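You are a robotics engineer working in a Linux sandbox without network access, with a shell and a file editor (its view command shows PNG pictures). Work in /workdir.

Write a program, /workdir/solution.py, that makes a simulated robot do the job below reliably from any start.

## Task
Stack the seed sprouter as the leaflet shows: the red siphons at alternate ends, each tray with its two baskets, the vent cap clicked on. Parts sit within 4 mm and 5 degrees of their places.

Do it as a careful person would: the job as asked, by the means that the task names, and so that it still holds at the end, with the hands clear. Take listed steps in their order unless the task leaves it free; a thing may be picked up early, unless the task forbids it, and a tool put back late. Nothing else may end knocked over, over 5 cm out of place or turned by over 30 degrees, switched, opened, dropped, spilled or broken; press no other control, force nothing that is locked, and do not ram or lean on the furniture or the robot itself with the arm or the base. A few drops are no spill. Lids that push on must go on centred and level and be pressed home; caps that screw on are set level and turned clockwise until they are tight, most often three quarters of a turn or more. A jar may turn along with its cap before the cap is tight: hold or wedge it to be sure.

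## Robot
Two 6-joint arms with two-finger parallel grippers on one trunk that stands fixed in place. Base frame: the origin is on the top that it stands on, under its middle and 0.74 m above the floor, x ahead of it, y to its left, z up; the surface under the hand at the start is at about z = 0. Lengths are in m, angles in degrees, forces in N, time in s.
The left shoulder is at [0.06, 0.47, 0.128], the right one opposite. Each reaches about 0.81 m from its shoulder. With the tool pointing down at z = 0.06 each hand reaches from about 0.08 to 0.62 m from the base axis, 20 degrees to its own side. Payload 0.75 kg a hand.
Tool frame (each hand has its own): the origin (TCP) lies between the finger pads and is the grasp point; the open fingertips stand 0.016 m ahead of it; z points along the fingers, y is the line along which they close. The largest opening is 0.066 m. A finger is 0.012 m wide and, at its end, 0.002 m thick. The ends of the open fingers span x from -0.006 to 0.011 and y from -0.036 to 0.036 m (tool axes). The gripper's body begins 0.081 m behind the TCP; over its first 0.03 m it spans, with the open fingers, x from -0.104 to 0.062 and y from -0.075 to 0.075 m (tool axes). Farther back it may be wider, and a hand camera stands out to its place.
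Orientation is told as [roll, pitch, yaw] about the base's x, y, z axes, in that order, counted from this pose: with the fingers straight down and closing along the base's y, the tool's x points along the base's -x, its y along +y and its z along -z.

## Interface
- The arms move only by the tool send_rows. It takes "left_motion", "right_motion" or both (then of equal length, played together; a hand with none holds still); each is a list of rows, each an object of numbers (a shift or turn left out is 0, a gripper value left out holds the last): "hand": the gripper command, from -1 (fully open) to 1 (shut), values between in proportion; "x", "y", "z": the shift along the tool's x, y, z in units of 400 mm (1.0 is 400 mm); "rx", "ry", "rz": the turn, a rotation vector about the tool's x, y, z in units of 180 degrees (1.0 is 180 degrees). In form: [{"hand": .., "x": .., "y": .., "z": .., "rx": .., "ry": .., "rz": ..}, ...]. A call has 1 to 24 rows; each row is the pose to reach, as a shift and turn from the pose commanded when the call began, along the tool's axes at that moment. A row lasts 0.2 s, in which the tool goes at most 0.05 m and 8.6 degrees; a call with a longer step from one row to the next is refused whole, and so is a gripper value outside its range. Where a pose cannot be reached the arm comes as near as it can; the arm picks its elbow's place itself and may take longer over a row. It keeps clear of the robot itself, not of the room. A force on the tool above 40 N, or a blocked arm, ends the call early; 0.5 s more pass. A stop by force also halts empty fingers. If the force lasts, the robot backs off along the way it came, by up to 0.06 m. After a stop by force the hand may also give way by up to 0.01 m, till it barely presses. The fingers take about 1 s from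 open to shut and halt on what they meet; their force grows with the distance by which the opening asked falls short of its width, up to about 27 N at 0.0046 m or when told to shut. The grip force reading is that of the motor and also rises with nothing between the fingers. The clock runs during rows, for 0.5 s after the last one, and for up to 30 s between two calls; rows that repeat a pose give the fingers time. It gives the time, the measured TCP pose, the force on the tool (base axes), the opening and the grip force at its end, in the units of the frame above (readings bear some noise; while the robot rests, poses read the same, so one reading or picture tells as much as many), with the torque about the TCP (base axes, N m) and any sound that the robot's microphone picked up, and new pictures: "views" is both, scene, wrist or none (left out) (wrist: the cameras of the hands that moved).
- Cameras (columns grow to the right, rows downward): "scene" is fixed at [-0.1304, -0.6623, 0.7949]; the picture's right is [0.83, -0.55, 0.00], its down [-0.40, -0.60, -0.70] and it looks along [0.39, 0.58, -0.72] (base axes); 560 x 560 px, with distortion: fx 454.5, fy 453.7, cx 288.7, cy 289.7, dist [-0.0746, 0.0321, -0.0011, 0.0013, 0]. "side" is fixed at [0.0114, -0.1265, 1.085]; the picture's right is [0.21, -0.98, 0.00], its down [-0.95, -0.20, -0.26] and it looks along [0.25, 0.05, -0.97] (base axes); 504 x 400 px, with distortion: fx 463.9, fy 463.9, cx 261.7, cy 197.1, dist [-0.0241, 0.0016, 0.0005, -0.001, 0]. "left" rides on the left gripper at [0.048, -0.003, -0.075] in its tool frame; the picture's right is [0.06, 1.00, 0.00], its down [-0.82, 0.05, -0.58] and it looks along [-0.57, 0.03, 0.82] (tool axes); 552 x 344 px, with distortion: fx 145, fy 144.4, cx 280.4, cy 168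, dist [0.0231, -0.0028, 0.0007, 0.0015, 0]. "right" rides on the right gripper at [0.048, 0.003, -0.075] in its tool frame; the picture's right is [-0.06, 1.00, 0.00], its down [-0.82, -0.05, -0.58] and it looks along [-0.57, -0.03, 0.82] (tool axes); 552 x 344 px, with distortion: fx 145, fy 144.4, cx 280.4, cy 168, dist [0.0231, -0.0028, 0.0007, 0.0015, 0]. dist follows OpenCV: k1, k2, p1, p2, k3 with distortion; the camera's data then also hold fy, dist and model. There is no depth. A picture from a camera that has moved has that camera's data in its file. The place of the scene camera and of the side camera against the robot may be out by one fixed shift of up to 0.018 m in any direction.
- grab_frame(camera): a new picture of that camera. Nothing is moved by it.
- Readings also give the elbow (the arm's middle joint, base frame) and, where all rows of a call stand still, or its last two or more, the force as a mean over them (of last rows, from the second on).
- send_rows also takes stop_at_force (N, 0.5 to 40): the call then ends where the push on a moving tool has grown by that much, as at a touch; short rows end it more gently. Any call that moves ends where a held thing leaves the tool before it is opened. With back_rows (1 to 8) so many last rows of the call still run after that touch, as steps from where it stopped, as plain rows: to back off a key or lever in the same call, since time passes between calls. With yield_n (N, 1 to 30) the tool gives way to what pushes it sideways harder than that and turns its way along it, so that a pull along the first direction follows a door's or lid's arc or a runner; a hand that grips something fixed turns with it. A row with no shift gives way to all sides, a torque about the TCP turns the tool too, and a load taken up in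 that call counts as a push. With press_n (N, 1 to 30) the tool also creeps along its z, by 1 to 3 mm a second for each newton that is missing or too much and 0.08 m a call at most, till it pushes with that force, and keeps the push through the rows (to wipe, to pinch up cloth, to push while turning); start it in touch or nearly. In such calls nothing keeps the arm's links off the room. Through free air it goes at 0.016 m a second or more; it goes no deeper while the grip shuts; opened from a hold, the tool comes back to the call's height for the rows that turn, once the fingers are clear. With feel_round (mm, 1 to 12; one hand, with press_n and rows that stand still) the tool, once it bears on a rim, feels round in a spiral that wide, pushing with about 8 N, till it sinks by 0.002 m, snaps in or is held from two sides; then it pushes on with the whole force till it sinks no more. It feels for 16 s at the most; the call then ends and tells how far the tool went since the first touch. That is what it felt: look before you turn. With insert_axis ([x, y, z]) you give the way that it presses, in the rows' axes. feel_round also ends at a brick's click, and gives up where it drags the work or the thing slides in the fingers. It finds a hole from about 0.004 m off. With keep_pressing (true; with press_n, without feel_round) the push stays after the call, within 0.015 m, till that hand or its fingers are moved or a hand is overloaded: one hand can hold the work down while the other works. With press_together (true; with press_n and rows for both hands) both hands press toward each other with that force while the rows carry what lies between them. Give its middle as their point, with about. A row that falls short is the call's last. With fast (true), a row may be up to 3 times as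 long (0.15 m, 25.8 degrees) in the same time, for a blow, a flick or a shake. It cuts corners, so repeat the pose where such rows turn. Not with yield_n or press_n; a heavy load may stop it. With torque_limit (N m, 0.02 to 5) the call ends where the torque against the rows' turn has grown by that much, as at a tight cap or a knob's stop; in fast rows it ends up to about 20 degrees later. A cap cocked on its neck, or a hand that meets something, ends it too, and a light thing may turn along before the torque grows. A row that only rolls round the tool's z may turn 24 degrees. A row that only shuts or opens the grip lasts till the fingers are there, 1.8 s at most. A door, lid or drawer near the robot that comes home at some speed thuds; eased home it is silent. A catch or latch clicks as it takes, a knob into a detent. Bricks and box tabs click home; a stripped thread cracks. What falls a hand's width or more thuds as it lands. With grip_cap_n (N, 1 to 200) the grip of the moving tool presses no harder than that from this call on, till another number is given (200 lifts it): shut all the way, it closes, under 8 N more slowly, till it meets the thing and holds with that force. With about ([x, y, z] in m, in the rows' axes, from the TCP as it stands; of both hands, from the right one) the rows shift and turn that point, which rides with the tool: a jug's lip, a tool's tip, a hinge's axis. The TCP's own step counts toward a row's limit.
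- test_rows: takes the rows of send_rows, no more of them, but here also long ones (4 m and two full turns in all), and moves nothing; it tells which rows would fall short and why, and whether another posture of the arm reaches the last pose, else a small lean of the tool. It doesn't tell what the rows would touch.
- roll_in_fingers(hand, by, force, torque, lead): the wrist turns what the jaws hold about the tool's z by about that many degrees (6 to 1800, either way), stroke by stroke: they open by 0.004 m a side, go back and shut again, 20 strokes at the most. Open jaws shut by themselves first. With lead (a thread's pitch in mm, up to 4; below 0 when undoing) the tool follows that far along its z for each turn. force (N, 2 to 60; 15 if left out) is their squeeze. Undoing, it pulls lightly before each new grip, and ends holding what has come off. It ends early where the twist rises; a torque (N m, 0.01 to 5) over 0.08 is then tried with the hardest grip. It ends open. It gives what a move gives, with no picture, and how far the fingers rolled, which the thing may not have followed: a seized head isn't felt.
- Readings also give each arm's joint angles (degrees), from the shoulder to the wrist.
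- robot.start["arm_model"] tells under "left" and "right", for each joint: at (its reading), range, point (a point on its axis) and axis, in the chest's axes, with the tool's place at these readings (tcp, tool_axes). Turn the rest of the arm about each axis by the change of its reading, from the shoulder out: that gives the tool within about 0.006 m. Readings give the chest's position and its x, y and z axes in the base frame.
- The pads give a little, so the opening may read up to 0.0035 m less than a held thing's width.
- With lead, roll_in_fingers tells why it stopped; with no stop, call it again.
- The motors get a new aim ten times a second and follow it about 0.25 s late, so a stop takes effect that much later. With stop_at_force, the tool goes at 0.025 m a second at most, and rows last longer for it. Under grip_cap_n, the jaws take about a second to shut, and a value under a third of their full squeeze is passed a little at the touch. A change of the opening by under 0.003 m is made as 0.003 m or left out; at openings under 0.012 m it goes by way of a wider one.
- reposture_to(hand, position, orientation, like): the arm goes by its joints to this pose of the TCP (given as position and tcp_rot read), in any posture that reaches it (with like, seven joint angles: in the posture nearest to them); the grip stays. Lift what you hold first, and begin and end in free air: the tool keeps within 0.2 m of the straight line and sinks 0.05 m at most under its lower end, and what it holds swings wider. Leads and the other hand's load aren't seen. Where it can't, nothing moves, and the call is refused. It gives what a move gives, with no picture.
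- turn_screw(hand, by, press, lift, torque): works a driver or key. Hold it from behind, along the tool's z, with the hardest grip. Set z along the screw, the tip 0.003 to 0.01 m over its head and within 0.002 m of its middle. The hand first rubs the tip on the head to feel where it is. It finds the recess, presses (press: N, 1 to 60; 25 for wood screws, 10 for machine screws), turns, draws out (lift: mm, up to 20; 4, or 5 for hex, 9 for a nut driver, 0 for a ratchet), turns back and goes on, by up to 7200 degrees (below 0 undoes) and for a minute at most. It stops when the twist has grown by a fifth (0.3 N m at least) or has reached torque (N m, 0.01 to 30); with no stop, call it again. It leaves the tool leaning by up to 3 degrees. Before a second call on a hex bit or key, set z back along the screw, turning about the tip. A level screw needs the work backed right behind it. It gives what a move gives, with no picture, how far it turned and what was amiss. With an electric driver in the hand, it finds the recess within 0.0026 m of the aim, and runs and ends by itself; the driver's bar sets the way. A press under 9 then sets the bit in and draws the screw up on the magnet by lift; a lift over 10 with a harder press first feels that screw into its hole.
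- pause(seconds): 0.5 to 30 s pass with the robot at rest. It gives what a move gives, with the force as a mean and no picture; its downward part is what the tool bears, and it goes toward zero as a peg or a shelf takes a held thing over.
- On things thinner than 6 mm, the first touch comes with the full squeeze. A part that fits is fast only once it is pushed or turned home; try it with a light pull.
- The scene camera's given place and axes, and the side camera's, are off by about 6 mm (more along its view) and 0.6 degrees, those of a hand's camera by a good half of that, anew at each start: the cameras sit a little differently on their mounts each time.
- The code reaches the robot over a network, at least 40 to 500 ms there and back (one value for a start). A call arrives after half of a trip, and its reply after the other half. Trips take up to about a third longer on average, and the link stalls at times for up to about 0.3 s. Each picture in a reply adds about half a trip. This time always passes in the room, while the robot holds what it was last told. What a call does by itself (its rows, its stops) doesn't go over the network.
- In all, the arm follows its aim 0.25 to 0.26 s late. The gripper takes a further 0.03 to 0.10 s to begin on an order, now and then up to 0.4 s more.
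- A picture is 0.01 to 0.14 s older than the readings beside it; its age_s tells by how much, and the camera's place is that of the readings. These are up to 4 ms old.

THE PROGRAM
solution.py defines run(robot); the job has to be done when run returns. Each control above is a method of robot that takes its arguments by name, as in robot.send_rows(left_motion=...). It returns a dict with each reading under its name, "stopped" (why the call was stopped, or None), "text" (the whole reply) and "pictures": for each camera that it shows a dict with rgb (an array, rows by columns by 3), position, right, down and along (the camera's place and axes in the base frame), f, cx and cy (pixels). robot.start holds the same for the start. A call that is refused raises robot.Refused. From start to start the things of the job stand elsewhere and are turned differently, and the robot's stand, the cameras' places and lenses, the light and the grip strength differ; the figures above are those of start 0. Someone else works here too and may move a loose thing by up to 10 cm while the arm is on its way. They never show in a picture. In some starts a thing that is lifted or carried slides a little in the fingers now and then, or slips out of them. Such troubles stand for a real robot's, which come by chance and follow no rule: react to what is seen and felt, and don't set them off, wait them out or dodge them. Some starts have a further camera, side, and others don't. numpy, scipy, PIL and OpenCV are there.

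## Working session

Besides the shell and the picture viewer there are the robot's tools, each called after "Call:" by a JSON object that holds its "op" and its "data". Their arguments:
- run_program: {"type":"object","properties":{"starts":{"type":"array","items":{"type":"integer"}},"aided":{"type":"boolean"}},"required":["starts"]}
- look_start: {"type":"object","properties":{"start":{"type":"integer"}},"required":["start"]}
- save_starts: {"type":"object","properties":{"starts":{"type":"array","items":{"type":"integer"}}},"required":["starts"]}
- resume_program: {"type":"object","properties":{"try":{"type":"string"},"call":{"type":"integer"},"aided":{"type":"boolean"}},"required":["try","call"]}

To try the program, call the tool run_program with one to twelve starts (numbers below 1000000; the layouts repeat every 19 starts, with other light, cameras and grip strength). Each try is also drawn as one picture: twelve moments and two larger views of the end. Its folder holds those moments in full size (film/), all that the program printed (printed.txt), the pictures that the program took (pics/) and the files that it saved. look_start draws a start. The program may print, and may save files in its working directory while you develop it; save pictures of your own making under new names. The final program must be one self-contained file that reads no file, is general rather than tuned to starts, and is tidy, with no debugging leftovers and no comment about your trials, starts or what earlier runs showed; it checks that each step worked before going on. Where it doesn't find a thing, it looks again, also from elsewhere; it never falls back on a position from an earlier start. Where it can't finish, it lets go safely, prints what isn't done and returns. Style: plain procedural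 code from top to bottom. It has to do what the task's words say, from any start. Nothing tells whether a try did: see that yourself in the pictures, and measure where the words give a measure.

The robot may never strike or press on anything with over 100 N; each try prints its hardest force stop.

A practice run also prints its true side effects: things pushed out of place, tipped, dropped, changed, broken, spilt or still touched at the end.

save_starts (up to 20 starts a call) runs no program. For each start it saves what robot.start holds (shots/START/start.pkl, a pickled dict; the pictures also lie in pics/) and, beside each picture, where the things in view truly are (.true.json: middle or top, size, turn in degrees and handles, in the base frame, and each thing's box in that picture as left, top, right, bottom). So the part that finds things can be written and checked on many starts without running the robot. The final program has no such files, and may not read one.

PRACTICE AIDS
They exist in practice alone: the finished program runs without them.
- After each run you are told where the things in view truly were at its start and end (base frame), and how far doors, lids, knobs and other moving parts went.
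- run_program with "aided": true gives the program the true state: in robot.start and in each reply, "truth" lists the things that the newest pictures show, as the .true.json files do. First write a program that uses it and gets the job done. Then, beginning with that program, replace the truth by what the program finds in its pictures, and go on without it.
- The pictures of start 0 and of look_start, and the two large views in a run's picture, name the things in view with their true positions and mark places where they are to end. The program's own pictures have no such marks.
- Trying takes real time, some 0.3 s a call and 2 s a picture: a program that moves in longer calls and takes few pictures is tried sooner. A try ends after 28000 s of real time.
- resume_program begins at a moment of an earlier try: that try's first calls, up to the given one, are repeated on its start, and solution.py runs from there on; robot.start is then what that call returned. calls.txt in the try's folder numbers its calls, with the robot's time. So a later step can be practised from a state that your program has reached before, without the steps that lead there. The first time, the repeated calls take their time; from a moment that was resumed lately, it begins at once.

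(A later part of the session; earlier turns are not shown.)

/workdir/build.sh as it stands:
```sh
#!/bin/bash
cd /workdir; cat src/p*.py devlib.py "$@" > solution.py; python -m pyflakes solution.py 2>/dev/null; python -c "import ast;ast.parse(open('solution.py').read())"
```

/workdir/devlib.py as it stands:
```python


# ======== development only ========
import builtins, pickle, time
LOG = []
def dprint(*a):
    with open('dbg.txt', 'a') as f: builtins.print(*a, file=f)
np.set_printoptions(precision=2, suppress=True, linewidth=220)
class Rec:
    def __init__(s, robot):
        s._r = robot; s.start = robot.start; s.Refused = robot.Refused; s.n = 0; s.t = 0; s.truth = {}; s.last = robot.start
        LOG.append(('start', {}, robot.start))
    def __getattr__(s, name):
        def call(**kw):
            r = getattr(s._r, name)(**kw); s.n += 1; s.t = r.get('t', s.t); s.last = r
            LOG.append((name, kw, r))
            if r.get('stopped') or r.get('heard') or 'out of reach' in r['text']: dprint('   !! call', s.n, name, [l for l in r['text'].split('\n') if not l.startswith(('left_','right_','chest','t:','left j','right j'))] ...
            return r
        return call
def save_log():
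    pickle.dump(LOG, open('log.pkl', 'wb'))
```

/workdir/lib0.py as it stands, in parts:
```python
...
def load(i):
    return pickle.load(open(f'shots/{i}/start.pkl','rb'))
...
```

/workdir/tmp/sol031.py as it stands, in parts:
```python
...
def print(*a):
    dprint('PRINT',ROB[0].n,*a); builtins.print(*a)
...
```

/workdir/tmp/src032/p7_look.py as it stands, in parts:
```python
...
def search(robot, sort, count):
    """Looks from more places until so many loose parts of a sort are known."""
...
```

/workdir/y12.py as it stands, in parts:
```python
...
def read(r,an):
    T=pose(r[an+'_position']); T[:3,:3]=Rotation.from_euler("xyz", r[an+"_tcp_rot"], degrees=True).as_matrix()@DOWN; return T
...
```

Call:
{"op": "run_program", "data": {"starts": [120,121,122,123,124,125,126,127,128,129,130,131]}}

```text
start 120: the program ran to its end; ended at 1263 s after 560 calls; force stops 0; side effects: none; picture: runs/032_start120/film.png
truly, at the start (base frame, m): sprouter dish middle [0.362, -0.04, 0.026], turned -79.0 degrees; sprouter tray middle [0.169, 0.241, 0.023], turned -116.0 degrees; siphon cap middle [0.233, 0.106, 0.015], turned 148.0 degrees; green seed basket middle [0.658, 0.178, 0.015], turned 117.0 degrees; green seed basket middle [0.486, 0.167, 0.015], turned -15.0 degrees; sprouter tray middle [0.108, -0.228, 0.023], turned -141.0 degrees; siphon cap middle [0.165, -0.036, 0.015], turned 7.0 degrees; orange seed basket middle [0.531, 0.036, 0.015], turned 11.0 degrees; orange seed basket middle [0.481, -0.077, 0.015], turned 0.0 degrees; sprouter tray middle [0.366, 0.22, 0.023], turned -78.0 degrees; siphon cap middle [0.156, -0.078, 0.015], turned -93.0 degrees; purple seed basket middle [0.486, -0.19, 0.015], turned 0.0 degrees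; purple seed basket middle [0.462, -0.331, 0.015], turned 21.0 degrees; sprouter lid middle [0.325, -0.273, 0.014], turned -74.0 degrees; vent cap middle [0.098, -0.061, 0.011], turned -81.0 degrees; sprouter leaflet middle [0.641, -0.268, 0.133], turned -86.0 degrees
truly, at the end (base frame, m): sprouter dish middle [0.362, -0.04, 0.026], turned -79.0 degrees; sprouter tray middle [0.362, -0.039, 0.07], turned -79.0 degrees; siphon cap middle [0.351, 0.024, 0.112], turned -93.0 degrees; green seed basket middle [0.363, -0.046, 0.071], turned 101.0 degrees; green seed basket middle [0.351, 0.017, 0.071], turned 101.0 degrees; sprouter tray middle [0.362, -0.038, 0.111], turned 101.0 degrees; siphon cap middle [0.374, -0.102, 0.153], turned 112.0 degrees; orange seed basket middle [0.362, -0.032, 0.112], turned 101.0 degrees; orange seed basket middle [0.374, -0.093, 0.112], turned -79.0 degrees; sprouter tray middle [0.362, -0.039, 0.152], turned -79.0 degrees; siphon cap middle [0.374, -0.101, 0.071], turned -62.0 degrees; purple seed basket middle [0.352, 0.017, 0.153], turned -79.0 degrees; purple seed basket middle [0.364, -0.045, 0.153], turned 101.0 degrees; sprouter lid middle [0.361, -0.04, 0.184], turned 101.0 degrees; vent cap middle [0.361, -0.04, 0.191], turned -170.0 degrees
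The sprouter is stacked.

start 121: the program ran to its end; ended at 1055 s after 615 calls; force stops 0; side effects: none; picture: runs/032_start121/film.png
truly, at the start (base frame, m): sprouter dish middle [0.346, -0.022, 0.026], turned -102.0 degrees; sprouter tray middle [0.174, 0.173, 0.023], turned 180.0 degrees; siphon cap middle [0.202, 0.077, 0.015], turned -18.0 degrees; green seed basket middle [0.599, 0.18, 0.015], turned 171.0 degrees; green seed basket middle [0.507, 0.186, 0.015], turned 15.0 degrees; sprouter tray middle [0.178, -0.27, 0.023], turned 65.0 degrees; siphon cap middle [0.166, -0.085, 0.015], turned -144.0 degrees; orange seed basket middle [0.522, 0.064, 0.015], turned -39.0 degrees; orange seed basket middle [0.469, -0.068, 0.015], turned 2.0 degrees; sprouter tray middle [0.376, 0.218, 0.023], turned -81.0 degrees; siphon cap middle [0.114, -0.099, 0.015], turned -137.0 degrees; purple seed basket middle [0.494, -0.185, 0.015], turned 85.0 degrees; purple seed basket middle [0.494, -0.309, 0.015], turned 25.0 degrees; sprouter lid middle [0.358, -0.262, 0.014], turned -73.0 degrees; vent cap middle [0.213, -0.011, 0.011], turned -43.0 degrees; sprouter leaflet middle [0.654, -0.29, 0.133], turned -90.0 degrees
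truly, at the end (base frame, m): sprouter dish middle [0.346, -0.022, 0.026], turned -102.0 degrees; sprouter tray middle [0.345, -0.023, 0.152], turned -102.0 degrees; siphon cap middle [0.359, 0.039, 0.112], turned -21.0 degrees; green seed basket middle [0.346, -0.031, 0.071], turned 78.0 degrees; green seed basket middle [0.358, 0.033, 0.071], turned -102.0 degrees; sprouter tray middle [0.346, -0.023, 0.111], turned 78.0 degrees; siphon cap middle [0.332, -0.085, 0.153], turned -118.0 degrees; orange seed basket middle [0.347, -0.017, 0.112], turned -102.0 degrees; orange seed basket middle [0.334, -0.079, 0.112], turned -102.0 degrees; sprouter tray middle [0.346, -0.023, 0.07], turned -102.0 degrees; siphon cap middle [0.333, -0.084, 0.071], turned -70.0 degrees; purple seed basket middle [0.358, 0.031, 0.153], turned -102.0 degrees; purple seed basket middle [0.343, -0.029, 0.153], turned 78.0 degrees; sprouter lid middle [0.345, -0.022, 0.184], turned -102.0 degrees; vent cap middle [0.345, -0.022, 0.191], turned 48.0 degrees
the green basket is not where it was; trying again
the right arm does not reach; trying again
The sprouter is stacked.

start 122: the program ran to its end; ended at 1250 s after 527 calls; force stops 0; side effects: none; picture: runs/032_start122/film.png
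truly, at the start (base frame, m): sprouter dish middle [0.341, -0.022, 0.026], turned -89.0 degrees; sprouter tray middle [0.198, 0.21, 0.023], turned -171.0 degrees; siphon cap middle [0.196, 0.046, 0.015], turned -120.0 degrees; green seed basket middle [0.501, 0.265, 0.015], turned 19.0 degrees; green seed basket middle [0.531, 0.156, 0.015], turned -6.0 degrees; sprouter tray middle [0.108, -0.232, 0.023], turned 45.0 degrees; siphon cap middle [0.24, 0.008, 0.015], turned -88.0 degrees; orange seed basket middle [0.59, 0.048, 0.015], turned 132.0 degrees; orange seed basket middle [0.45, -0.078, 0.015], turned -5.0 degrees; sprouter tray middle [0.371, 0.186, 0.023], turned -85.0 degrees; siphon cap middle [0.16, -0.013, 0.015], turned -138.0 degrees; purple seed basket middle [0.491, -0.25, 0.015], turned 158.0 degrees; purple seed basket middle [0.424, -0.407, 0.015], turned 67.0 degrees; sprouter lid middle [0.372, -0.238, 0.014], turned -92.0 degrees; vent cap middle [0.254, -0.18, 0.011], turned 84.0 degrees; sprouter leaflet middle [0.657, -0.279, 0.133], turned -90.0 degrees
truly, at the end (base frame, m): sprouter dish middle [0.341, -0.022, 0.026], turned -89.0 degrees; sprouter tray middle [0.342, -0.021, 0.07], turned -89.0 degrees; siphon cap middle [0.342, -0.085, 0.153], turned 155.0 degrees; green seed basket middle [0.341, 0.036, 0.071], turned -89.0 degrees; green seed basket middle [0.343, -0.029, 0.071], turned 91.0 degrees; sprouter tray middle [0.342, -0.021, 0.111], turned 91.0 degrees; siphon cap middle [0.344, -0.084, 0.071], turned 4.0 degrees; orange seed basket middle [0.344, -0.078, 0.112], turned 91.0 degrees; orange seed basket middle [0.343, -0.013, 0.112], turned 91.0 degrees; sprouter tray middle [0.341, -0.021, 0.152], turned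 -89.0 degrees; siphon cap middle [0.341, 0.043, 0.112], turned 103.0 degrees; purple seed basket middle [0.342, -0.027, 0.153], turned 91.0 degrees; purple seed basket middle [0.34, 0.036, 0.153], turned 91.0 degrees; sprouter lid middle [0.341, -0.022, 0.184], turned 91.0 degrees; vent cap middle [0.341, -0.022, 0.191], turned 123.0 degrees
the tray is not where it was; trying again
The sprouter is stacked.

start 123: the program ran to its end; ended at 999 s after 502 calls; force stops 0; side effects: none; picture: runs/032_start123/film.png
truly, at the start (base frame, m): sprouter dish middle [0.332, -0.027, 0.026], turned -94.0 degrees; sprouter tray middle [0.176, 0.215, 0.023], turned -91.0 degrees; siphon cap middle [0.182, 0.067, 0.015], turned -79.0 degrees; green seed basket middle [0.553, 0.284, 0.015], turned -68.0 degrees; green seed basket middle [0.612, 0.064, 0.015], turned 146.0 degrees; sprouter tray middle [0.147, -0.23, 0.023], turned 178.0 degrees; siphon cap middle [0.217, -0.06, 0.015], turned -168.0 degrees; orange seed basket middle [0.501, 0.124, 0.015], turned -100.0 degrees; orange seed basket middle [0.455, -0.072, 0.015], turned 153.0 degrees; sprouter tray middle [0.34, 0.224, 0.023], turned -88.0 degrees; siphon cap middle [0.207, 0.027, 0.015], turned -93.0 degrees; purple seed basket middle [0.485, -0.186, 0.015], turned -18.0 degrees; purple seed basket middle [0.413, -0.398, 0.015], turned 84.0 degrees; sprouter lid middle [0.377, -0.24, 0.014], turned -90.0 degrees; vent cap middle [0.153, -0.057, 0.011], turned 136.0 degrees; sprouter leaflet middle [0.652, -0.278, 0.133], turned -89.0 degrees
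truly, at the end (base frame, m): sprouter dish middle [0.332, -0.027, 0.026], turned -94.0 degrees; sprouter tray middle [0.332, -0.027, 0.152], turned -94.0 degrees; siphon cap middle [0.337, 0.037, 0.112], turned -101.0 degrees; green seed basket middle [0.332, -0.033, 0.071], turned -93.0 degrees; green seed basket middle [0.338, 0.03, 0.071], turned 86.0 degrees; sprouter tray middle [0.333, -0.026, 0.111], turned 86.0 degrees; siphon cap middle [0.329, -0.089, 0.071], turned -85.0 degrees; orange seed basket middle [0.334, -0.02, 0.112], turned -94.0 degrees; orange seed basket middle [0.329, -0.083, 0.112], turned -94.0 degrees; sprouter tray middle [0.333, -0.026, 0.07], turned -94.0 degrees; siphon cap middle [0.328, -0.09, 0.153], turned -157.0 degrees; purple seed basket middle [0.333, -0.033, 0.153], turned -94.0 degrees; purple seed basket middle [0.337, 0.029, 0.153], turned -94.0 degrees; sprouter lid middle [0.332, -0.028, 0.184], turned 86.0 degrees; vent cap middle [0.332, -0.028, 0.191], turned 74.0 degrees
The sprouter is stacked.

start 124: the program ran to its end; ended at 976 s after 487 calls; force stops 0; side effects: none; picture: runs/032_start124/film.png
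truly, at the start (base frame, m): sprouter dish middle [0.272, 0.034, 0.026], turned -85.0 degrees; sprouter tray middle [0.138, 0.258, 0.023], turned -20.0 degrees; siphon cap middle [0.152, 0.149, 0.015], turned -132.0 degrees; green seed basket middle [0.448, 0.372, 0.015], turned -86.0 degrees; green seed basket middle [0.49, 0.207, 0.015], turned -18.0 degrees; sprouter tray middle [0.151, -0.218, 0.023], turned -63.0 degrees; siphon cap middle [0.141, 0.073, 0.015], turned 4.0 degrees; orange seed basket middle [0.464, 0.085, 0.015], turned -156.0 degrees; orange seed basket middle [0.398, -0.03, 0.015], turned -14.0 degrees; sprouter tray middle [0.325, 0.251, 0.023], turned -85.0 degrees; siphon cap middle [0.114, 0.016, 0.015], turned 28.0 degrees; purple seed basket middle [0.415, -0.174, 0.015], turned -4.0 degrees; purple seed basket middle [0.353, -0.389, 0.015], turned -84.0 degrees; sprouter lid middle [0.311, -0.185, 0.014], turned -91.0 degrees; vent cap middle [0.145, -0.055, 0.011], turned 68.0 degrees; sprouter leaflet middle [0.604, -0.24, 0.133], turned -90.0 degrees
truly, at the end (base frame, m): sprouter dish middle [0.272, 0.034, 0.026], turned -85.0 degrees; sprouter tray middle [0.271, 0.035, 0.152], turned -85.0 degrees; siphon cap middle [0.278, -0.029, 0.071], turned 113.0 degrees; green seed basket middle [0.266, 0.092, 0.071], turned 96.0 degrees; green seed basket middle [0.272, 0.028, 0.071], turned 95.0 degrees; sprouter tray middle [0.272, 0.035, 0.111], turned 95.0 degrees; siphon cap middle [0.266, 0.098, 0.112], turned 130.0 degrees; orange seed basket middle [0.272, 0.041, 0.112], turned 95.0 degrees; orange seed basket middle [0.277, -0.021, 0.112], turned 95.0 degrees; sprouter tray middle [0.272, 0.035, 0.07], turned -85.0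 degrees; siphon cap middle [0.278, -0.028, 0.153], turned -97.0 degrees; purple seed basket middle [0.273, 0.027, 0.153], turned -85.0 degrees; purple seed basket middle [0.266, 0.092, 0.153], turned 95.0 degrees; sprouter lid middle [0.271, 0.035, 0.184], turned -85.0 degrees; vent cap middle [0.271, 0.035, 0.191], turned -80.0 degrees
the tray is not where it was; trying again
The sprouter is stacked.

start 125: the program ran to its end; ended at 976 s after 496 calls; force stops 0; side effects: none; picture: runs/032_start125/film.png
truly, at the start (base frame, m): sprouter dish middle [0.265, -0.028, 0.026], turned -82.0 degrees; sprouter tray middle [0.108, 0.216, 0.023], turned 175.0 degrees; siphon cap middle [0.017, 0.093, 0.015], turned 29.0 degrees; green seed basket middle [0.264, 0.427, 0.015], turned 52.0 degrees; green seed basket middle [0.484, 0.107, 0.015], turned -69.0 degrees; sprouter tray middle [0.028, -0.259, 0.023], turned -171.0 degrees; siphon cap middle [0.137, -0.039, 0.015], turned 142.0 degrees; orange seed basket middle [0.386, 0.059, 0.015], turned 4.0 degrees; orange seed basket middle [0.393, -0.082, 0.015], turned 1.0 degrees; sprouter tray middle [0.275, 0.2, 0.023], turned -94.0 degrees; siphon cap middle [0.136, 0.081, 0.015], turned -24.0 degrees; purple seed basket middle [0.331, -0.209, 0.015], turned -15.0 degrees; purple seed basket middle [0.346, -0.321, 0.015], turned 158.0 degrees; sprouter lid middle [0.212, -0.286, 0.014], turned -95.0 degrees; vent cap middle [0.084, -0.111, 0.011], turned -19.0 degrees; sprouter leaflet middle [0.541, -0.304, 0.133], turned -90.0 degrees
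truly, at the end (base frame, m): sprouter dish middle [0.265, -0.028, 0.026], turned -82.0 degrees; sprouter tray middle [0.265, -0.028, 0.07], turned -82.0 degrees; siphon cap middle [0.274, -0.091, 0.153], turned 5.0 degrees; green seed basket middle [0.259, 0.027, 0.071], turned -82.0 degrees; green seed basket middle [0.266, -0.035, 0.071], turned -82.0 degrees; sprouter tray middle [0.265, -0.027, 0.111], turned 98.0 degrees; siphon cap middle [0.273, -0.09, 0.071], turned -141.0 degrees; orange seed basket middle [0.265, -0.021, 0.112], turned 98.0 degrees; orange seed basket middle [0.273, -0.082, 0.112], turned -82.0 degrees; sprouter tray middle [0.265, -0.028, 0.152], turned -82.0 degrees; siphon cap middle [0.256, 0.036, 0.112], turned -123.0 degrees; purple seed basket middle [0.258, 0.029, 0.153], turned -82.0 degrees; purple seed basket middle [0.266, -0.034, 0.153], turned -82.0 degrees; sprouter lid middle [0.264, -0.028, 0.184], turned 98.0 degrees; vent cap middle [0.264, -0.028, 0.191], turned -45.0 degrees; sprouter leaflet middle [0.541, -0.304, 0.133], turned -90.0 degrees
The sprouter is stacked.

start 126: the program ran to its end; ended at 930 s after 516 calls; force stops 0; side effects: none; picture: runs/032_start126/film.png
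truly, at the start (base frame, m): sprouter dish middle [0.336, -0.013, 0.026], turned -88.0 degrees; sprouter tray middle [0.208, 0.215, 0.023], turned -75.0 degrees; siphon cap middle [0.314, 0.14, 0.015], turned -73.0 degrees; green seed basket middle [0.524, 0.288, 0.015], turned 127.0 degrees; green seed basket middle [0.648, 0.089, 0.015], turned -88.0 degrees; sprouter tray middle [0.145, -0.235, 0.023], turned -119.0 degrees; siphon cap middle [0.214, 0.052, 0.015], turned -104.0 degrees; orange seed basket middle [0.526, 0.039, 0.015], turned 4.0 degrees; orange seed basket middle [0.468, -0.082, 0.015], turned 83.0 degrees; sprouter tray middle [0.401, 0.196, 0.023], turned -95.0 degrees; siphon cap middle [0.208, -0.05, 0.015], turned -74.0 degrees; purple seed basket middle [0.438, -0.192, 0.015], turned 21.0 degrees; purple seed basket middle [0.459, -0.311, 0.015], turned -13.0 degrees; sprouter lid middle [0.313, -0.282, 0.014], turned -73.0 degrees; vent cap middle [0.141, -0.093, 0.011], turned -67.0 degrees; sprouter leaflet middle [0.626, -0.285, 0.133], turned -91.0 degrees
truly, at the end (base frame, m): sprouter dish middle [0.337, -0.013, 0.026], turned -88.0 degrees; sprouter tray middle [0.337, -0.012, 0.152], turned -88.0 degrees; siphon cap middle [0.339, -0.077, 0.071], turned -4.0 degrees; green seed basket middle [0.337, 0.043, 0.071], turned -89.0 degrees; green seed basket middle [0.338, -0.02, 0.071], turned -90.0 degrees; sprouter tray middle [0.338, -0.012, 0.111], turned 92.0 degrees; siphon cap middle [0.339, -0.075, 0.153], turned 150.0 degrees; orange seed basket middle [0.338, -0.002, 0.112], turned 92.0 degrees; orange seed basket middle [0.341, -0.068, 0.112], turned -89.0 degrees; sprouter tray middle [0.337, -0.013, 0.07],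 turned -88.0 degrees; siphon cap middle [0.336, 0.051, 0.112], turned 16.0 degrees; purple seed basket middle [0.338, -0.018, 0.153], turned -88.0 degrees; purple seed basket middle [0.336, 0.044, 0.153], turned 91.0 degrees; sprouter lid middle [0.337, -0.012, 0.184], turned 92.0 degrees; vent cap middle [0.337, -0.012, 0.191], turned -6.0 degrees
The sprouter is stacked.

start 127: the program ran to its end; ended at 955 s after 477 calls; force stops 0; side effects: none; picture: runs/032_start127/film.png
truly, at the start (base frame, m): sprouter dish middle [0.312, 0.023, 0.026], turned -88.0 degrees; sprouter tray middle [0.068, 0.244, 0.023], turned 158.0 degrees; siphon cap middle [0.217, 0.187, 0.015], turned 135.0 degrees; green seed basket middle [0.53, 0.312, 0.015], turned 115.0 degrees; green seed basket middle [0.544, 0.159, 0.015], turned 84.0 degrees; sprouter tray middle [0.197, -0.264, 0.023], turned 95.0 degrees; siphon cap middle [0.105, 0.085, 0.015], turned 163.0 degrees; orange seed basket middle [0.445, 0.139, 0.015], turned -11.0 degrees; orange seed basket middle [0.432, 0.017, 0.015], turned 6.0 degrees; sprouter tray middle [0.32, 0.293, 0.023], turned -84.0 degrees; siphon cap middle [0.11, 0.027, 0.015], turned 20.0 degrees; purple seed basket middle [0.433, -0.195, 0.015], turned 4.0 degrees; purple seed basket middle [0.368, -0.38, 0.015], turned -118.0 degrees; sprouter lid middle [0.319, -0.183, 0.014], turned -89.0 degrees; vent cap middle [0.177, -0.075, 0.011], turned 119.0 degrees; sprouter leaflet middle [0.59, -0.208, 0.133], turned -87.0 degrees
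truly, at the end (base frame, m): sprouter dish middle [0.312, 0.023, 0.026], turned -88.0 degrees; sprouter tray middle [0.313, 0.024, 0.07], turned -88.0 degrees; siphon cap middle [0.31, 0.087, 0.112], turned -106.0 degrees; green seed basket middle [0.312, 0.08, 0.071], turned -88.0 degrees; green seed basket middle [0.314, 0.017, 0.071], turned 92.0 degrees; sprouter tray middle [0.313, 0.023, 0.111], turned 92.0 degrees; siphon cap middle [0.314, -0.04, 0.153], turned -111.0 degrees; orange seed basket middle [0.315, -0.033, 0.112], turned 92.0 degrees; orange seed basket middle [0.313, 0.03, 0.112], turned -88.0 degrees; sprouter tray middle [0.312, 0.024, 0.152], turned -88.0 degrees; siphon cap middle [0.315, -0.039, 0.071], turned 129.0 degrees; purple seed basket middle [0.313, 0.017, 0.153], turned -88.0 degrees; purple seed basket middle [0.31, 0.081, 0.153], turned -88.0 degrees; sprouter lid middle [0.311, 0.024, 0.184], turned -88.0 degrees; vent cap middle [0.311, 0.024, 0.191], turned 91.0 degrees; sprouter leaflet middle [0.59, -0.208, 0.133], turned -87.0 degrees
The sprouter is stacked.

start 128: the program ran to its end; ended at 1007 s after 562 calls; force stops 0; side effects: none; picture: runs/032_start128/film.png
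truly, at the start (base frame, m): sprouter dish middle [0.272, -0.082, 0.026], turned -93.0 degrees; sprouter tray middle [0.135, 0.122, 0.023], turned -17.0 degrees; siphon cap middle [0.135, -0.042, 0.015], turned 69.0 degrees; green seed basket middle [0.479, 0.226, 0.015], turned 151.0 degrees; green seed basket middle [0.42, 0.105, 0.015], turned -12.0 degrees; sprouter tray middle [0.203, -0.307, 0.023], turned -83.0 degrees; siphon cap middle [0.168, -0.084, 0.015], turned -173.0 degrees; orange seed basket middle [0.411, -0.005, 0.015], turned -103.0 degrees; orange seed basket middle [0.402, -0.131, 0.015], turned 4.0 degrees; sprouter tray middle [0.296, 0.148, 0.023], turned -88.0 degrees; siphon cap middle [0.161, -0.178, 0.015], turned 148.0 degrees; purple seed basket middle [0.42, -0.245, 0.015], turned -1.0 degrees; purple seed basket middle [0.327, -0.46, 0.015], turned -123.0 degrees; sprouter lid middle [0.327, -0.29, 0.014], turned -90.0 degrees; vent cap middle [0.073, -0.225, 0.011], turned 180.0 degrees; sprouter leaflet middle [0.58, -0.359, 0.133], turned -92.0 degrees
truly, at the end (base frame, m): sprouter dish middle [0.272, -0.081, 0.026], turned -93.0 degrees; sprouter tray middle [0.272, -0.081, 0.152], turned -93.0 degrees; siphon cap middle [0.276, -0.017, 0.112], turned 5.0 degrees; green seed basket middle [0.273, -0.09, 0.071], turned -93.0 degrees; green seed basket middle [0.277, -0.024, 0.071], turned -93.0 degrees; sprouter tray middle [0.272, -0.081, 0.111], turned 87.0 degrees; siphon cap middle [0.269, -0.144, 0.071], turned -84.0 degrees; orange seed basket middle [0.274, -0.072, 0.112], turned 86.0 degrees; orange seed basket middle [0.27, -0.136, 0.112], turned 87.0 degrees; sprouter tray middle [0.273, -0.081, 0.07],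 turned -93.0 degrees; siphon cap middle [0.268, -0.145, 0.153], turned 8.0 degrees; purple seed basket middle [0.276, -0.024, 0.153], turned 87.0 degrees; purple seed basket middle [0.272, -0.087, 0.153], turned 87.0 degrees; sprouter lid middle [0.272, -0.081, 0.184], turned 87.0 degrees; vent cap middle [0.272, -0.081, 0.191], turned 101.0 degrees; sprouter leaflet middle [0.58, -0.359, 0.133], turned -92.0 degrees
The sprouter is stacked.

start 129: the program ran to its end; ended at 939 s after 493 calls; force stops 0; side effects: none; picture: runs/032_start129/film.png
truly, at the start (base frame, m): sprouter dish middle [0.311, -0.027, 0.026], turned -96.0 degrees; sprouter tray middle [0.255, 0.2, 0.023], turned -90.0 degrees; siphon cap middle [0.122, 0.098, 0.015], turned 173.0 degrees; green seed basket middle [0.483, 0.374, 0.015], turned -17.0 degrees; green seed basket middle [0.565, 0.186, 0.015], turned -71.0 degrees; sprouter tray middle [0.246, -0.255, 0.023], turned -75.0 degrees; siphon cap middle [0.169, 0.085, 0.015], turned 118.0 degrees; orange seed basket middle [0.457, 0.003, 0.015], turned -20.0 degrees; orange seed basket middle [0.463, -0.093, 0.015], turned -95.0 degrees; sprouter tray middle [0.407, 0.203, 0.023], turned -91.0 degrees; siphon cap middle [0.176, 0.007, 0.015], turned -142.0 degrees; purple seed basket middle [0.496, -0.19, 0.015], turned 6.0 degrees; purple seed basket middle [0.498, -0.343, 0.015], turned -1.0 degrees; sprouter lid middle [0.377, -0.24, 0.014], turned -90.0 degrees; vent cap middle [0.157, -0.078, 0.011], turned 177.0 degrees; sprouter leaflet middle [0.645, -0.292, 0.133], turned -91.0 degrees
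truly, at the end (base frame, m): sprouter dish middle [0.311, -0.027, 0.026], turned -96.0 degrees; sprouter tray middle [0.312, -0.027, 0.152], turned -96.0 degrees; siphon cap middle [0.318, 0.037, 0.112], turned 70.0 degrees; green seed basket middle [0.318, 0.029, 0.071], turned -96.0 degrees; green seed basket middle [0.311, -0.034, 0.071], turned -96.0 degrees; sprouter tray middle [0.312, -0.027, 0.111], turned 84.0 degrees; siphon cap middle [0.305, -0.089, 0.071], turned -166.0 degrees; orange seed basket middle [0.313, -0.02, 0.112], turned 84.0 degrees; orange seed basket middle [0.307, -0.083, 0.112], turned 84.0 degrees; sprouter tray middle [0.311, -0.026, 0.07], turned -96.0 degrees; siphon cap middle [0.305, -0.09, 0.153], turned 167.0 degrees; purple seed basket middle [0.317, 0.029, 0.153], turned 84.0 degrees; purple seed basket middle [0.312, -0.034, 0.153], turned 84.0 degrees; sprouter lid middle [0.311, -0.028, 0.184], turned 84.0 degrees; vent cap middle [0.311, -0.028, 0.191], turned 168.0 degrees
the tray is not where it was; trying again
The sprouter is stacked.

start 130: the program ran to its end; ended at 918 s after 503 calls; force stops 0; side effects: none; picture: runs/032_start130/film.png
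truly, at the start (base frame, m): sprouter dish middle [0.31, 0.023, 0.026], turned -90.0 degrees; sprouter tray middle [0.135, 0.255, 0.023], turned -63.0 degrees; siphon cap middle [0.209, 0.116, 0.015], turned 42.0 degrees; green seed basket middle [0.466, 0.344, 0.015], turned -11.0 degrees; green seed basket middle [0.406, 0.183, 0.015], turned 0.0 degrees; sprouter tray middle [0.189, -0.241, 0.023], turned 106.0 degrees; siphon cap middle [0.219, 0.004, 0.015], turned -123.0 degrees; orange seed basket middle [0.511, 0.083, 0.015], turned 56.0 degrees; orange seed basket middle [0.431, -0.027, 0.015], turned 0.0 degrees; sprouter tray middle [0.289, 0.256, 0.023], turned -91.0 degrees; siphon cap middle [0.095, 0.111, 0.015], turned 82.0 degrees; purple seed basket middle [0.385, -0.136, 0.015], turned -90.0 degrees; purple seed basket middle [0.43, -0.241, 0.015], turned 86.0 degrees; sprouter lid middle [0.375, -0.355, 0.014], turned -167.0 degrees; vent cap middle [0.165, -0.058, 0.011], turned -58.0 degrees; sprouter leaflet middle [0.599, -0.232, 0.133], turned -90.0 degrees
truly, at the end (base frame, m): sprouter dish middle [0.31, 0.023, 0.026], turned -90.0 degrees; sprouter tray middle [0.311, 0.022, 0.152], turned -91.0 degrees; siphon cap middle [0.31, -0.042, 0.153], turned -38.0 degrees; green seed basket middle [0.31, 0.017, 0.071], turned 90.0 degrees; green seed basket middle [0.31, 0.08, 0.071], turned 90.0 degrees; sprouter tray middle [0.311, 0.023, 0.111], turned 90.0 degrees; siphon cap middle [0.31, -0.041, 0.071], turned 151.0 degrees; orange seed basket middle [0.31, 0.03, 0.112], turned 90.0 degrees; orange seed basket middle [0.31, -0.034, 0.112], turned -90.0 degrees; sprouter tray middle [0.31, 0.023, 0.07], turned -90.0 degrees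; siphon cap middle [0.312, 0.086, 0.112], turned -22.0 degrees; purple seed basket middle [0.313, 0.079, 0.153], turned -91.0 degrees; purple seed basket middle [0.311, 0.015, 0.153], turned 89.0 degrees; sprouter lid middle [0.311, 0.021, 0.184], turned 89.0 degrees; vent cap middle [0.311, 0.021, 0.191], turned -76.0 degrees; sprouter leaflet middle [0.599, -0.232, 0.133], turned -90.0 degrees
The sprouter is stacked.

start 131: the program ran to its end; ended at 1071 s after 575 calls; force stops 0; side effects: none; picture: runs/032_start131/film.png
truly, at the start (base frame, m): sprouter dish middle [0.282, 0.023, 0.026], turned -85.0 degrees; sprouter tray middle [0.139, 0.251, 0.023], turned -31.0 degrees; siphon cap middle [0.118, 0.095, 0.015], turned -129.0 degrees; green seed basket middle [0.55, 0.312, 0.015], turned 59.0 degrees; green seed basket middle [0.533, 0.153, 0.015], turned -105.0 degrees; sprouter tray middle [0.13, -0.206, 0.023], turned -147.0 degrees; siphon cap middle [0.092, -0.084, 0.015], turned 131.0 degrees; orange seed basket middle [0.424, 0.117, 0.015], turned 10.0 degrees; orange seed basket middle [0.425, -0.012, 0.015], turned -23.0 degrees; sprouter tray middle [0.33, 0.291, 0.023], turned -88.0 degrees; siphon cap middle [0.162, 0.099, 0.015], turned -104.0 degrees; purple seed basket middle [0.451, -0.148, 0.015], turned 8.0 degrees; purple seed basket middle [0.415, -0.378, 0.015], turned 151.0 degrees; sprouter lid middle [0.306, -0.204, 0.014], turned -100.0 degrees; vent cap middle [0.098, -0.032, 0.011], turned 145.0 degrees; sprouter leaflet middle [0.604, -0.24, 0.133], turned -90.0 degrees
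truly, at the end (base frame, m): sprouter dish middle [0.282, 0.023, 0.026], turned -85.0 degrees; sprouter tray middle [0.282, 0.024, 0.152], turned -85.0 degrees; siphon cap middle [0.277, 0.087, 0.112], turned 109.0 degrees; green seed basket middle [0.277, 0.078, 0.071], turned 95.0 degrees; green seed basket middle [0.282, 0.017, 0.071], turned -85.0 degrees; sprouter tray middle [0.282, 0.023, 0.111], turned 95.0 degrees; siphon cap middle [0.287, -0.04, 0.153], turned -67.0 degrees; orange seed basket middle [0.282, 0.031, 0.112], turned 95.0 degrees; orange seed basket middle [0.287, -0.033, 0.112], turned 95.0 degrees; sprouter tray middle [0.282, 0.024, 0.07], turned -85.0 degrees; siphon cap middle [0.287, -0.04, 0.071], turned 168.0 degrees; purple seed basket middle [0.283, 0.018, 0.153], turned -85.0 degrees; purple seed basket middle [0.278, 0.08, 0.153], turned 95.0 degrees; sprouter lid middle [0.282, 0.023, 0.184], turned 95.0 degrees; vent cap middle [0.282, 0.023, 0.191], turned -135.0 degrees; sprouter leaflet middle [0.604, -0.24, 0.133], turned -90.0 degrees
the stack is not where it was; trying again
the purple basket is not where it was; trying again
The sprouter is stacked.
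```

```bash
cd /workdir; cmp solution.py tmp/sol032.py && echo same; ls runs/032_start126 runs/032_start126/film; cat > meas.py <<'EOF'
import numpy as np,sys
# per start: dish; trays 1-3; per level: two baskets, siphon; lid; cap  (x y yaw), in mm and degrees
def check(name,txt):
    v=[np.array(list(map(float,p.split()))) for p in txt.split(';')]
    dish,trays,rest=v[0],v[1:4],v[4:]
    def loc(ref,p):
        a=np.radians(ref[2]); d=p[:2]-ref[:2]; return np.array([np.cos(a)*d[0]+np.sin(a)*d[1],-np.sin(a)*d[0]+np.cos(a)*d[1]])
    dy=lambda a,b:abs((a-b+90)%180-90)
    out=[];ang=[];mid=[]
    for k,t in enumerate(trays):
        out.append((np.hypot(*loc(dish,t)),'tray%d'%(k+1))); ang.append(dy(t[2],dish[2]))
        assert abs((t[2]-dish[2]-180*k+180)%360-180)<6
        b=sorted(rest[3*k:3*k+2],key=lambda p:loc(t,p)[0])
        for p,x,n in zip(b+[rest[3*k+2]],(-56.5,6.5,63.5),('end basket','mid basket','siphon')):
            out.append((np.hypot(*(loc(t,p)-(x,0))),n+str(k+1)))
            if n!='siphon': ang.append(dy(p[2],t[2]))
        mid.append(loc(t,b[1]).round(1).tolist())
    out.append((np.hypot(*loc(dish,rest[9])),'lid')); ang.append(dy(rest[9][2],dish[2]))
    out.append((np.hypot(*loc(dish,rest[10])),'cap'))
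    print(name,'worst %.1f mm (%s)'%max(out),'worst turn',max(ang),'mid baskets',mid)
for line in open(sys.argv[1]):
    if line.strip(): check(*line.split(':'))
EOF
cat > tmp/end032.txt <<'EOF'
120:362 -40 -79;362 -39 -79;362 -38 101;362 -39 -79;363 -46 101;351 17 101;374 -101;362 -32 101;374 -93 -79;351 24;352 17 -79;364 -45 101;374 -102;361 -40 101;361 -40
121:346 -22 -102;346 -23 -102;346 -23 78;345 -23 -102;346 -31 78;358 33 -102;333 -84;347 -17 -102;334 -79 -102;359 39;358 31 -102;343 -29 78;332 -85;345 -22 -102;345 -22
122:341 -22 -89;342 -21 -89;342 -21 91;341 -21 -89;341 36 -89;343 -29 91;344 -84;344 -78 91;343 -13 91;341 43;342 -27 91;340 36 91;342 -85;341 -22 91;341 -22
123:332 -27 -94;333 -26 -94;333 -26 86;332 -27 -94;332 -33 -93;338 30 86;329 -89;334 -20 -94;329 -83 -94;337 37;333 -33 -94;337 29 -94;328 -90;332 -28 86;332 -28
124:272 34 -85;272 35 -85;272 35 95;271 35 -85;266 92 96;272 28 95;278 -29;272 41 95;277 -21 95;266 98;273 27 -85;266 92 95;278 -28;271 35 -85;271 35
125:265 -28 -82;265 -28 -82;265 -27 98;265 -28 -82;259 27 -82;266 -35 -82;273 -90;265 -21 98;273 -82 -82;256 36;258 29 -82;266 -34 -82;274 -91;264 -28 98;264 -28
126:337 -13 -88;337 -13 -88;338 -12 92;337 -12 -88;337 43 -89;338 -20 -90;339 -77;338 -2 92;341 -68 -89;336 51;338 -18 -88;336 44 91;339 -75;337 -12 92;337 -12
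127:312 23 -88;313 24 -88;313 23 92;312 24 -88;312 80 -88;314 17 92;315 -39;315 -33 92;313 30 -88;310 87;313 17 -88;310 81 -88;314 -40;311 24 -88;311 24
128:272 -81 -93;273 -81 -93;272 -81 87;272 -81 -93;273 -90 -93;277 -24 -93;269 -144;274 -72 86;270 -136 87;276 -17;276 -24 87;272 -87 87;268 -145;272 -81 87;272 -81
129:311 -27 -96;311 -26 -96;312 -27 84;312 -27 -96;318 29 -96;311 -34 -96;305 -89;313 -20 84;307 -83 84;318 37;317 29 84;312 -34 84;305 -90;311 -28 84;311 -28
130:310 23 -90;310 23 -90;311 23 90;311 22 -91;310 17 90;310 80 90;310 -41;310 30 90;310 -34 -90;312 86;313 79 -91;311 15 89;310 -42;311 21 89;311 21
131:282 23 -85;282 24 -85;282 23 95;282 24 -85;277 78 95;282 17 -85;287 -40;282 31 95;287 -33 95;277 87;283 18 -85;278 80 95;287 -40;282 23 95;282 23
EOF
python meas.py tmp/end032.txt
```

```text
same
runs/032_start126:
calls.txt
film
film.png
pics
printed.txt
solution.py

runs/032_start126/film:
00_0s.png
01_24s.png
02_62s.png
03_135s.png
04_168s.png
05_233s.png
06_290s.png
07_406s.png
08_509s.png
09_627s.png
10_860s.png
11_930s.png
120 worst 2.0 mm (tray2) worst turn 0.0 mid baskets [[7.1, -0.4], [5.9, -1.1], [6.3, 0.8]]
121 worst 2.1 mm (mid basket1) worst turn 0.0 mid baskets [[7.8, 1.7], [6.1, 0.3], [6.3, -0.7]]
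122 worst 1.9 mm (mid basket2) worst turn 0.0 mid baskets [[8.0, 0.9], [8.0, -1.1], [6.0, 0.9]]
123 worst 1.5 mm (mid basket3) worst turn 1.0 mid baskets [[7.1, -0.5], [6.1, -0.6], [5.9, 1.4]]
124 worst 2.1 mm (mid basket3) worst turn 1.0 mid baskets [[7.0, -0.6], [6.0, -0.5], [8.1, 1.3]]
125 worst 2.1 mm (end basket1) worst turn 0.0 mid baskets [[7.1, 0.0], [5.9, -0.8], [6.1, 0.2]]
126 worst 3.5 mm (mid basket2) worst turn 2.0 mid baskets [[7.0, 0.8], [10.0, -0.3], [6.0, 0.8]]
127 worst 1.4 mm (tray1) worst turn 0.0 mid baskets [[7.0, 0.8], [7.0, -0.2], [7.0, 0.8]]
128 worst 3.0 mm (mid basket2) worst turn 1.0 mid baskets [[9.0, 0.5], [9.1, -1.5], [6.0, 0.3]]
129 worst 1.7 mm (mid basket1) worst turn 0.0 mid baskets [[8.0, 0.8], [7.1, -0.3], [7.0, 0.7]]
130 worst 2.2 mm (lid) worst turn 1.0 mid baskets [[6.0, -0.0], [7.0, 1.0], [7.0, 0.1]]
131 worst 2.3 mm (end basket1) worst turn 0.0 mid baskets [[7.0, -0.6], [8.0, -0.7], [6.1, 0.5]]
```

View /workdir/runs/032_start126/film.png

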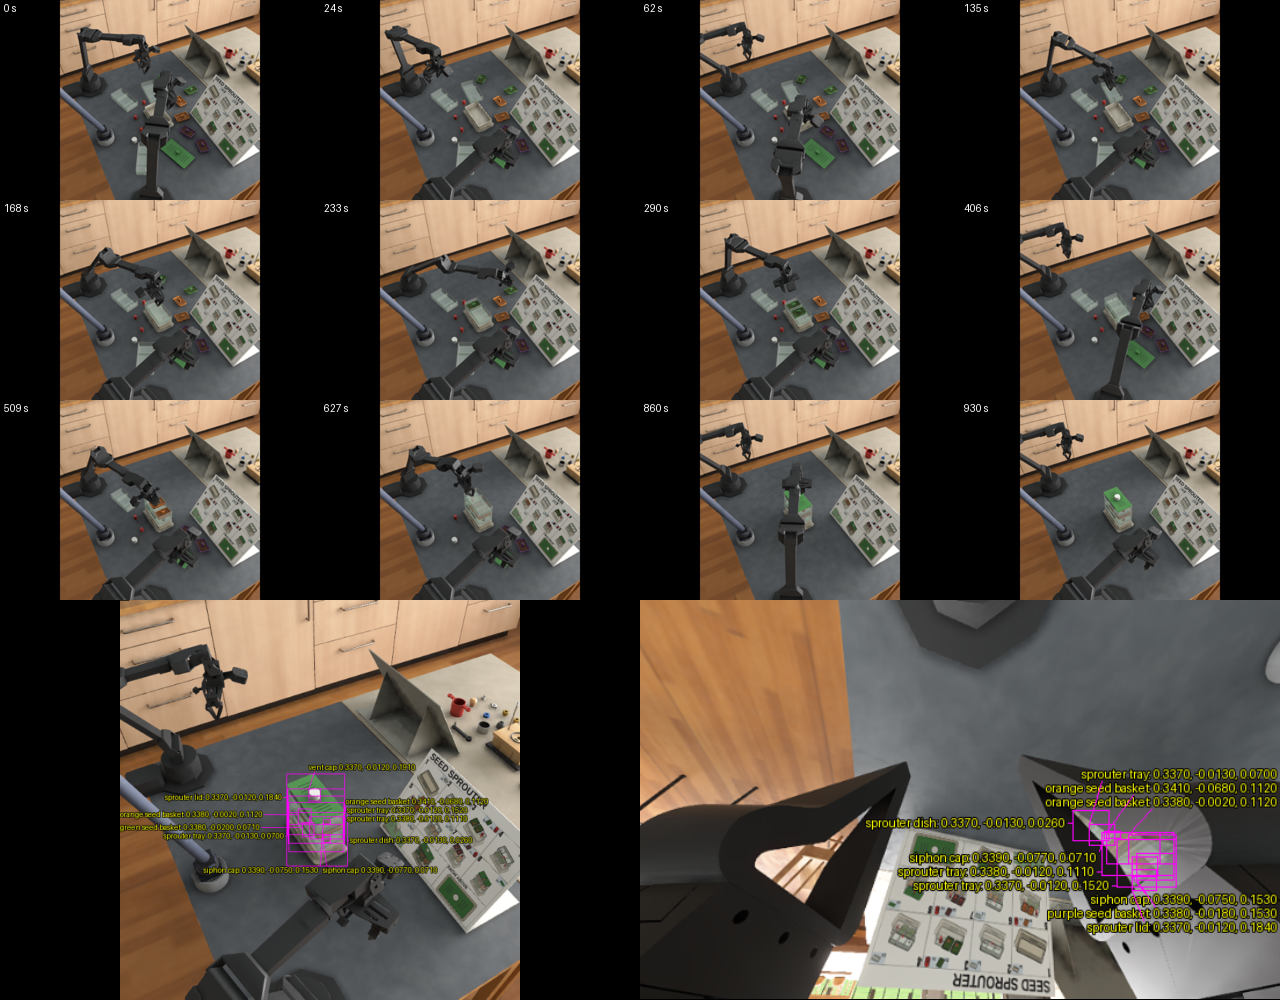

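```bash
cd /workdir; cat > y15.py <<'EOF'
import glob,pickle,re,numpy as np,sys
rows=[]
for f in sorted(glob.glob('runs/0*/**/dbg.txt',recursive=True)):
    run=f.split('/')[1]
    if int(run[:3]) not in map(int,sys.argv[1:]): continue
    try: R=pickle.load(open(f.replace('dbg.txt','rec.pkl'),'rb'))
    except Exception as e: continue
    L=open(f).read().split('\n'); info={}; pick=None; nud=None
    for l in L:
        if l.startswith('PICK'): pick=l; nud=''
        if 'LOWER' in l: nud=l[14:]
        m=re.match(r'   look (\d+)',l)
        if m: info[int(m.group(1))]=(pick,nud)
    for a,b in zip(R,R[1:]):
        if 'basket' in b['sort'] and a['held'] and not b['held'] and b['btrue'] and b['true'] and b['rel'] is not None and b['seat'][0,3]>0 and a['true']:
            def off(r):
                t,B=r['true'],r['btrue']; ax=r['B'][:2,:2]; return ax.T@(np.array(t['centre'][:2])-B['centre'][:2])*1e3-(6.5,0)
            est=lambda r:(r['seat'][:2,:2]@r['rel'][:2])*1e3
            if abs(off(b)).max()<8: rows.append((run,b['n'],off(a),off(b),est(a),est(b),re.search(r'(left|right) .* cost',info[b['n']][0]).group(0)[:-5],info[b['n']][1]))
T=np.array([r[3] for r in rows]);E=np.array([r[5] for r in rows]);H=np.array([r[2] for r in rows]);EH=np.array([r[4] for r in rows])
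print(len(rows),'true mean',T.mean(0).round(2),'sd',T.std(0).round(2),'est-true mean',(E-T).mean(0).round(2),'sd',(E-T).std(0).round(2),'held est-true',(EH-H).mean(0).round(2),(EH-H).std(0).round(2))
np.set_printoptions(precision=1,suppress=True)
for r in sorted(rows,key=lambda r:-max(np.hypot(*r[3]),np.hypot(*r[5])))[:22]: print(r[0],r[1],'true held',r[2],'free',r[3],'| est held',r[4],'free',r[5],r[6],r[7])
for s in (' 0 ',' 90 '):
    k=np.array([re.match(r'(left|right)'+s,r[6]) is not None for r in rows]); print(s,k.sum(),T[k].mean(0),T[k].std(0),(T-H)[k].std(0))
EOF
python y15.py 15 16 17 18 19 25 26 29 30; ls runs | sed 's/_.*//' | uniq -c | tr '\n' ' '
```

```text
170 true mean [0.95 0.07] sd [1.12 0.97] est-true mean [-0.77  0.04] sd [0.61 0.83] held est-true [-0.9  -0.01] [1.14 1.13]
017_start15 368 true held [3.3 2. ] free [3.3 2. ] | est held [-0.4  0.5] free [1.6 0.6] right 90 0 [-0.7  -0.98  0.  ]
019_start59 401 true held [3.5 0.6] free [3.5 0.6] | est held [-0.4 -0.1] free [1.7 0.2] right 90 -8 [0. 0. 0.]
029_start90 152 true held [3.5 0.6] free [3.5 0.6] | est held [2.9 0.8] free [3.1 0.6] left 90 32 [-0.09 -1.4   0.  ]
025_start84 444 true held [ 3.5 -0.4] free [ 3.5 -0.4] | est held [-0.4  0. ] free [ 1.7 -0.6] right 90 -8 [0. 0. 0.]
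017_start16 389 true held [3.5 0.1] free [3.5 0.1] | est held [-0.9  0.7] free [ 1.6 -0.3] right 90 -16 [0. 0. 0.]
017_start20 294 true held [ 0.4 -1.4] free [ 0.4 -1.4] | est held [0.1 0.6] free [-0.8  3.1] left 90 16 [-1.4  0.   0. ]
019_start63 505 true held [2.9 1.2] free [2.9 1.2] | est held [0.9 0. ] free [1.6 1.1] right 90 -8 [0. 0. 0.]
016_start8 157 true held [2.5 1.8] free [2.5 1.8] | est held [ 0.6 -0.8] free [2.2 0.5] left 90 -16 [ 0.55 -0.84  0.  ]
016_start7 153 true held [2.3 2. ] free [2.3 1.9] | est held [2.4 2. ] free [2.  1.8] left 90 16 [-1.4  0.   0. ]
019_start60 139 true held [2.4 1.9] free [2.4 1.8] | est held [ 0.8 -0.6] free [1.7 0.7] left 90 -16 [0. 0. 0.]
017_start20 153 true held [2.5 0.4] free [2.6 1.4] | est held [1.4 1.9] free [1.4 1.4] left 90 8 [0. 0. 0.]
016_start3 249 true held [ 2.6 -1.1] free [ 2.6 -1.2] | est held [ 0.1 -2.1] free [1.3 0.2] left 90 -16 [0. 0. 0.]
026_start80 137 true held [2.6 1.2] free [2.6 1.2] | est held [1.7 0.5] free [1.8 2. ] left 90 16 [0. 0. 0.]
025_start81 384 true held [ 1.5 -1.3] free [ 2.5 -1.4] | est held [-0.6  0.6] free [ 0.4 -1.2] right 90 -8 [0. 0. 0.]
015_start17 120 true held [ 1.5 -0.6] free [ 1.5 -0.6] | est held [ 0.5 -0.1] free [0.2 2.8] left 90 8 [0. 0. 0.]
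025_start82 415 true held [2.7 0.4] free [2.7 0.4] | est held [-0.5  1.1] free [1.2 1. ] right 90 -8 [0. 0. 0.]
016_start6 500 true held [2.7 0.3] free [2.7 0.3] | est held [-1.3 -1.1] free [ 1.  -0.6] right 90 -8 [1.4 0.  0. ]
026_start82 410 true held [2.7 0.3] free [2.7 0.3] | est held [ 1.1 -0.5] free [ 1.3 -0.8] right 90 -8 [0. 0. 0.]
019_start57 145 true held [2.5 1.1] free [2.5 1.1] | est held [ 0.6 -0.2] free [1.2 0.3] left 90 0 [0. 0. 0.]
017_start11 124 true held [1.8 2. ] free [1.8 2. ] | est held [ 2.2 -0.8] free [1.4 0.3] left 90 -8 [0.01 1.2  0.  ]
017_start24 389 true held [ 2.5 -0.2] free [2.5 0.8] | est held [-1.1  0.2] free [1.3 0.2] right 90 -8 [0. 0. 0.]
025_start84 185 true held [2.5 0.7] free [2.5 0.6] | est held [3.1 0.4] free [1.3 0.6] left 90 -16 [ 0.06 -1.4   0.  ]
 0  13 [ 0.3 -0. ] [0.9 0.9] [0.4 0.5]
 90  157 [1.  0.1] [1.1 1. ] [0.3 0.3]
      1 002       1 004       2 005       1 006       2 007       1 008      12 009       2 010       3 011       2 012       2 013       3 014       4 015       8 016      10 017       4 018       7 019       8 020       8 021       6 022       4 023       3 024      12 025       4 026       3 027       4 028       4 029       3 030       4 031      12 032 
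```

```bash
cd /workdir; ./build.sh dev1.py; cp solution.py tmp/sol033.py
```

```text
(no output)
```

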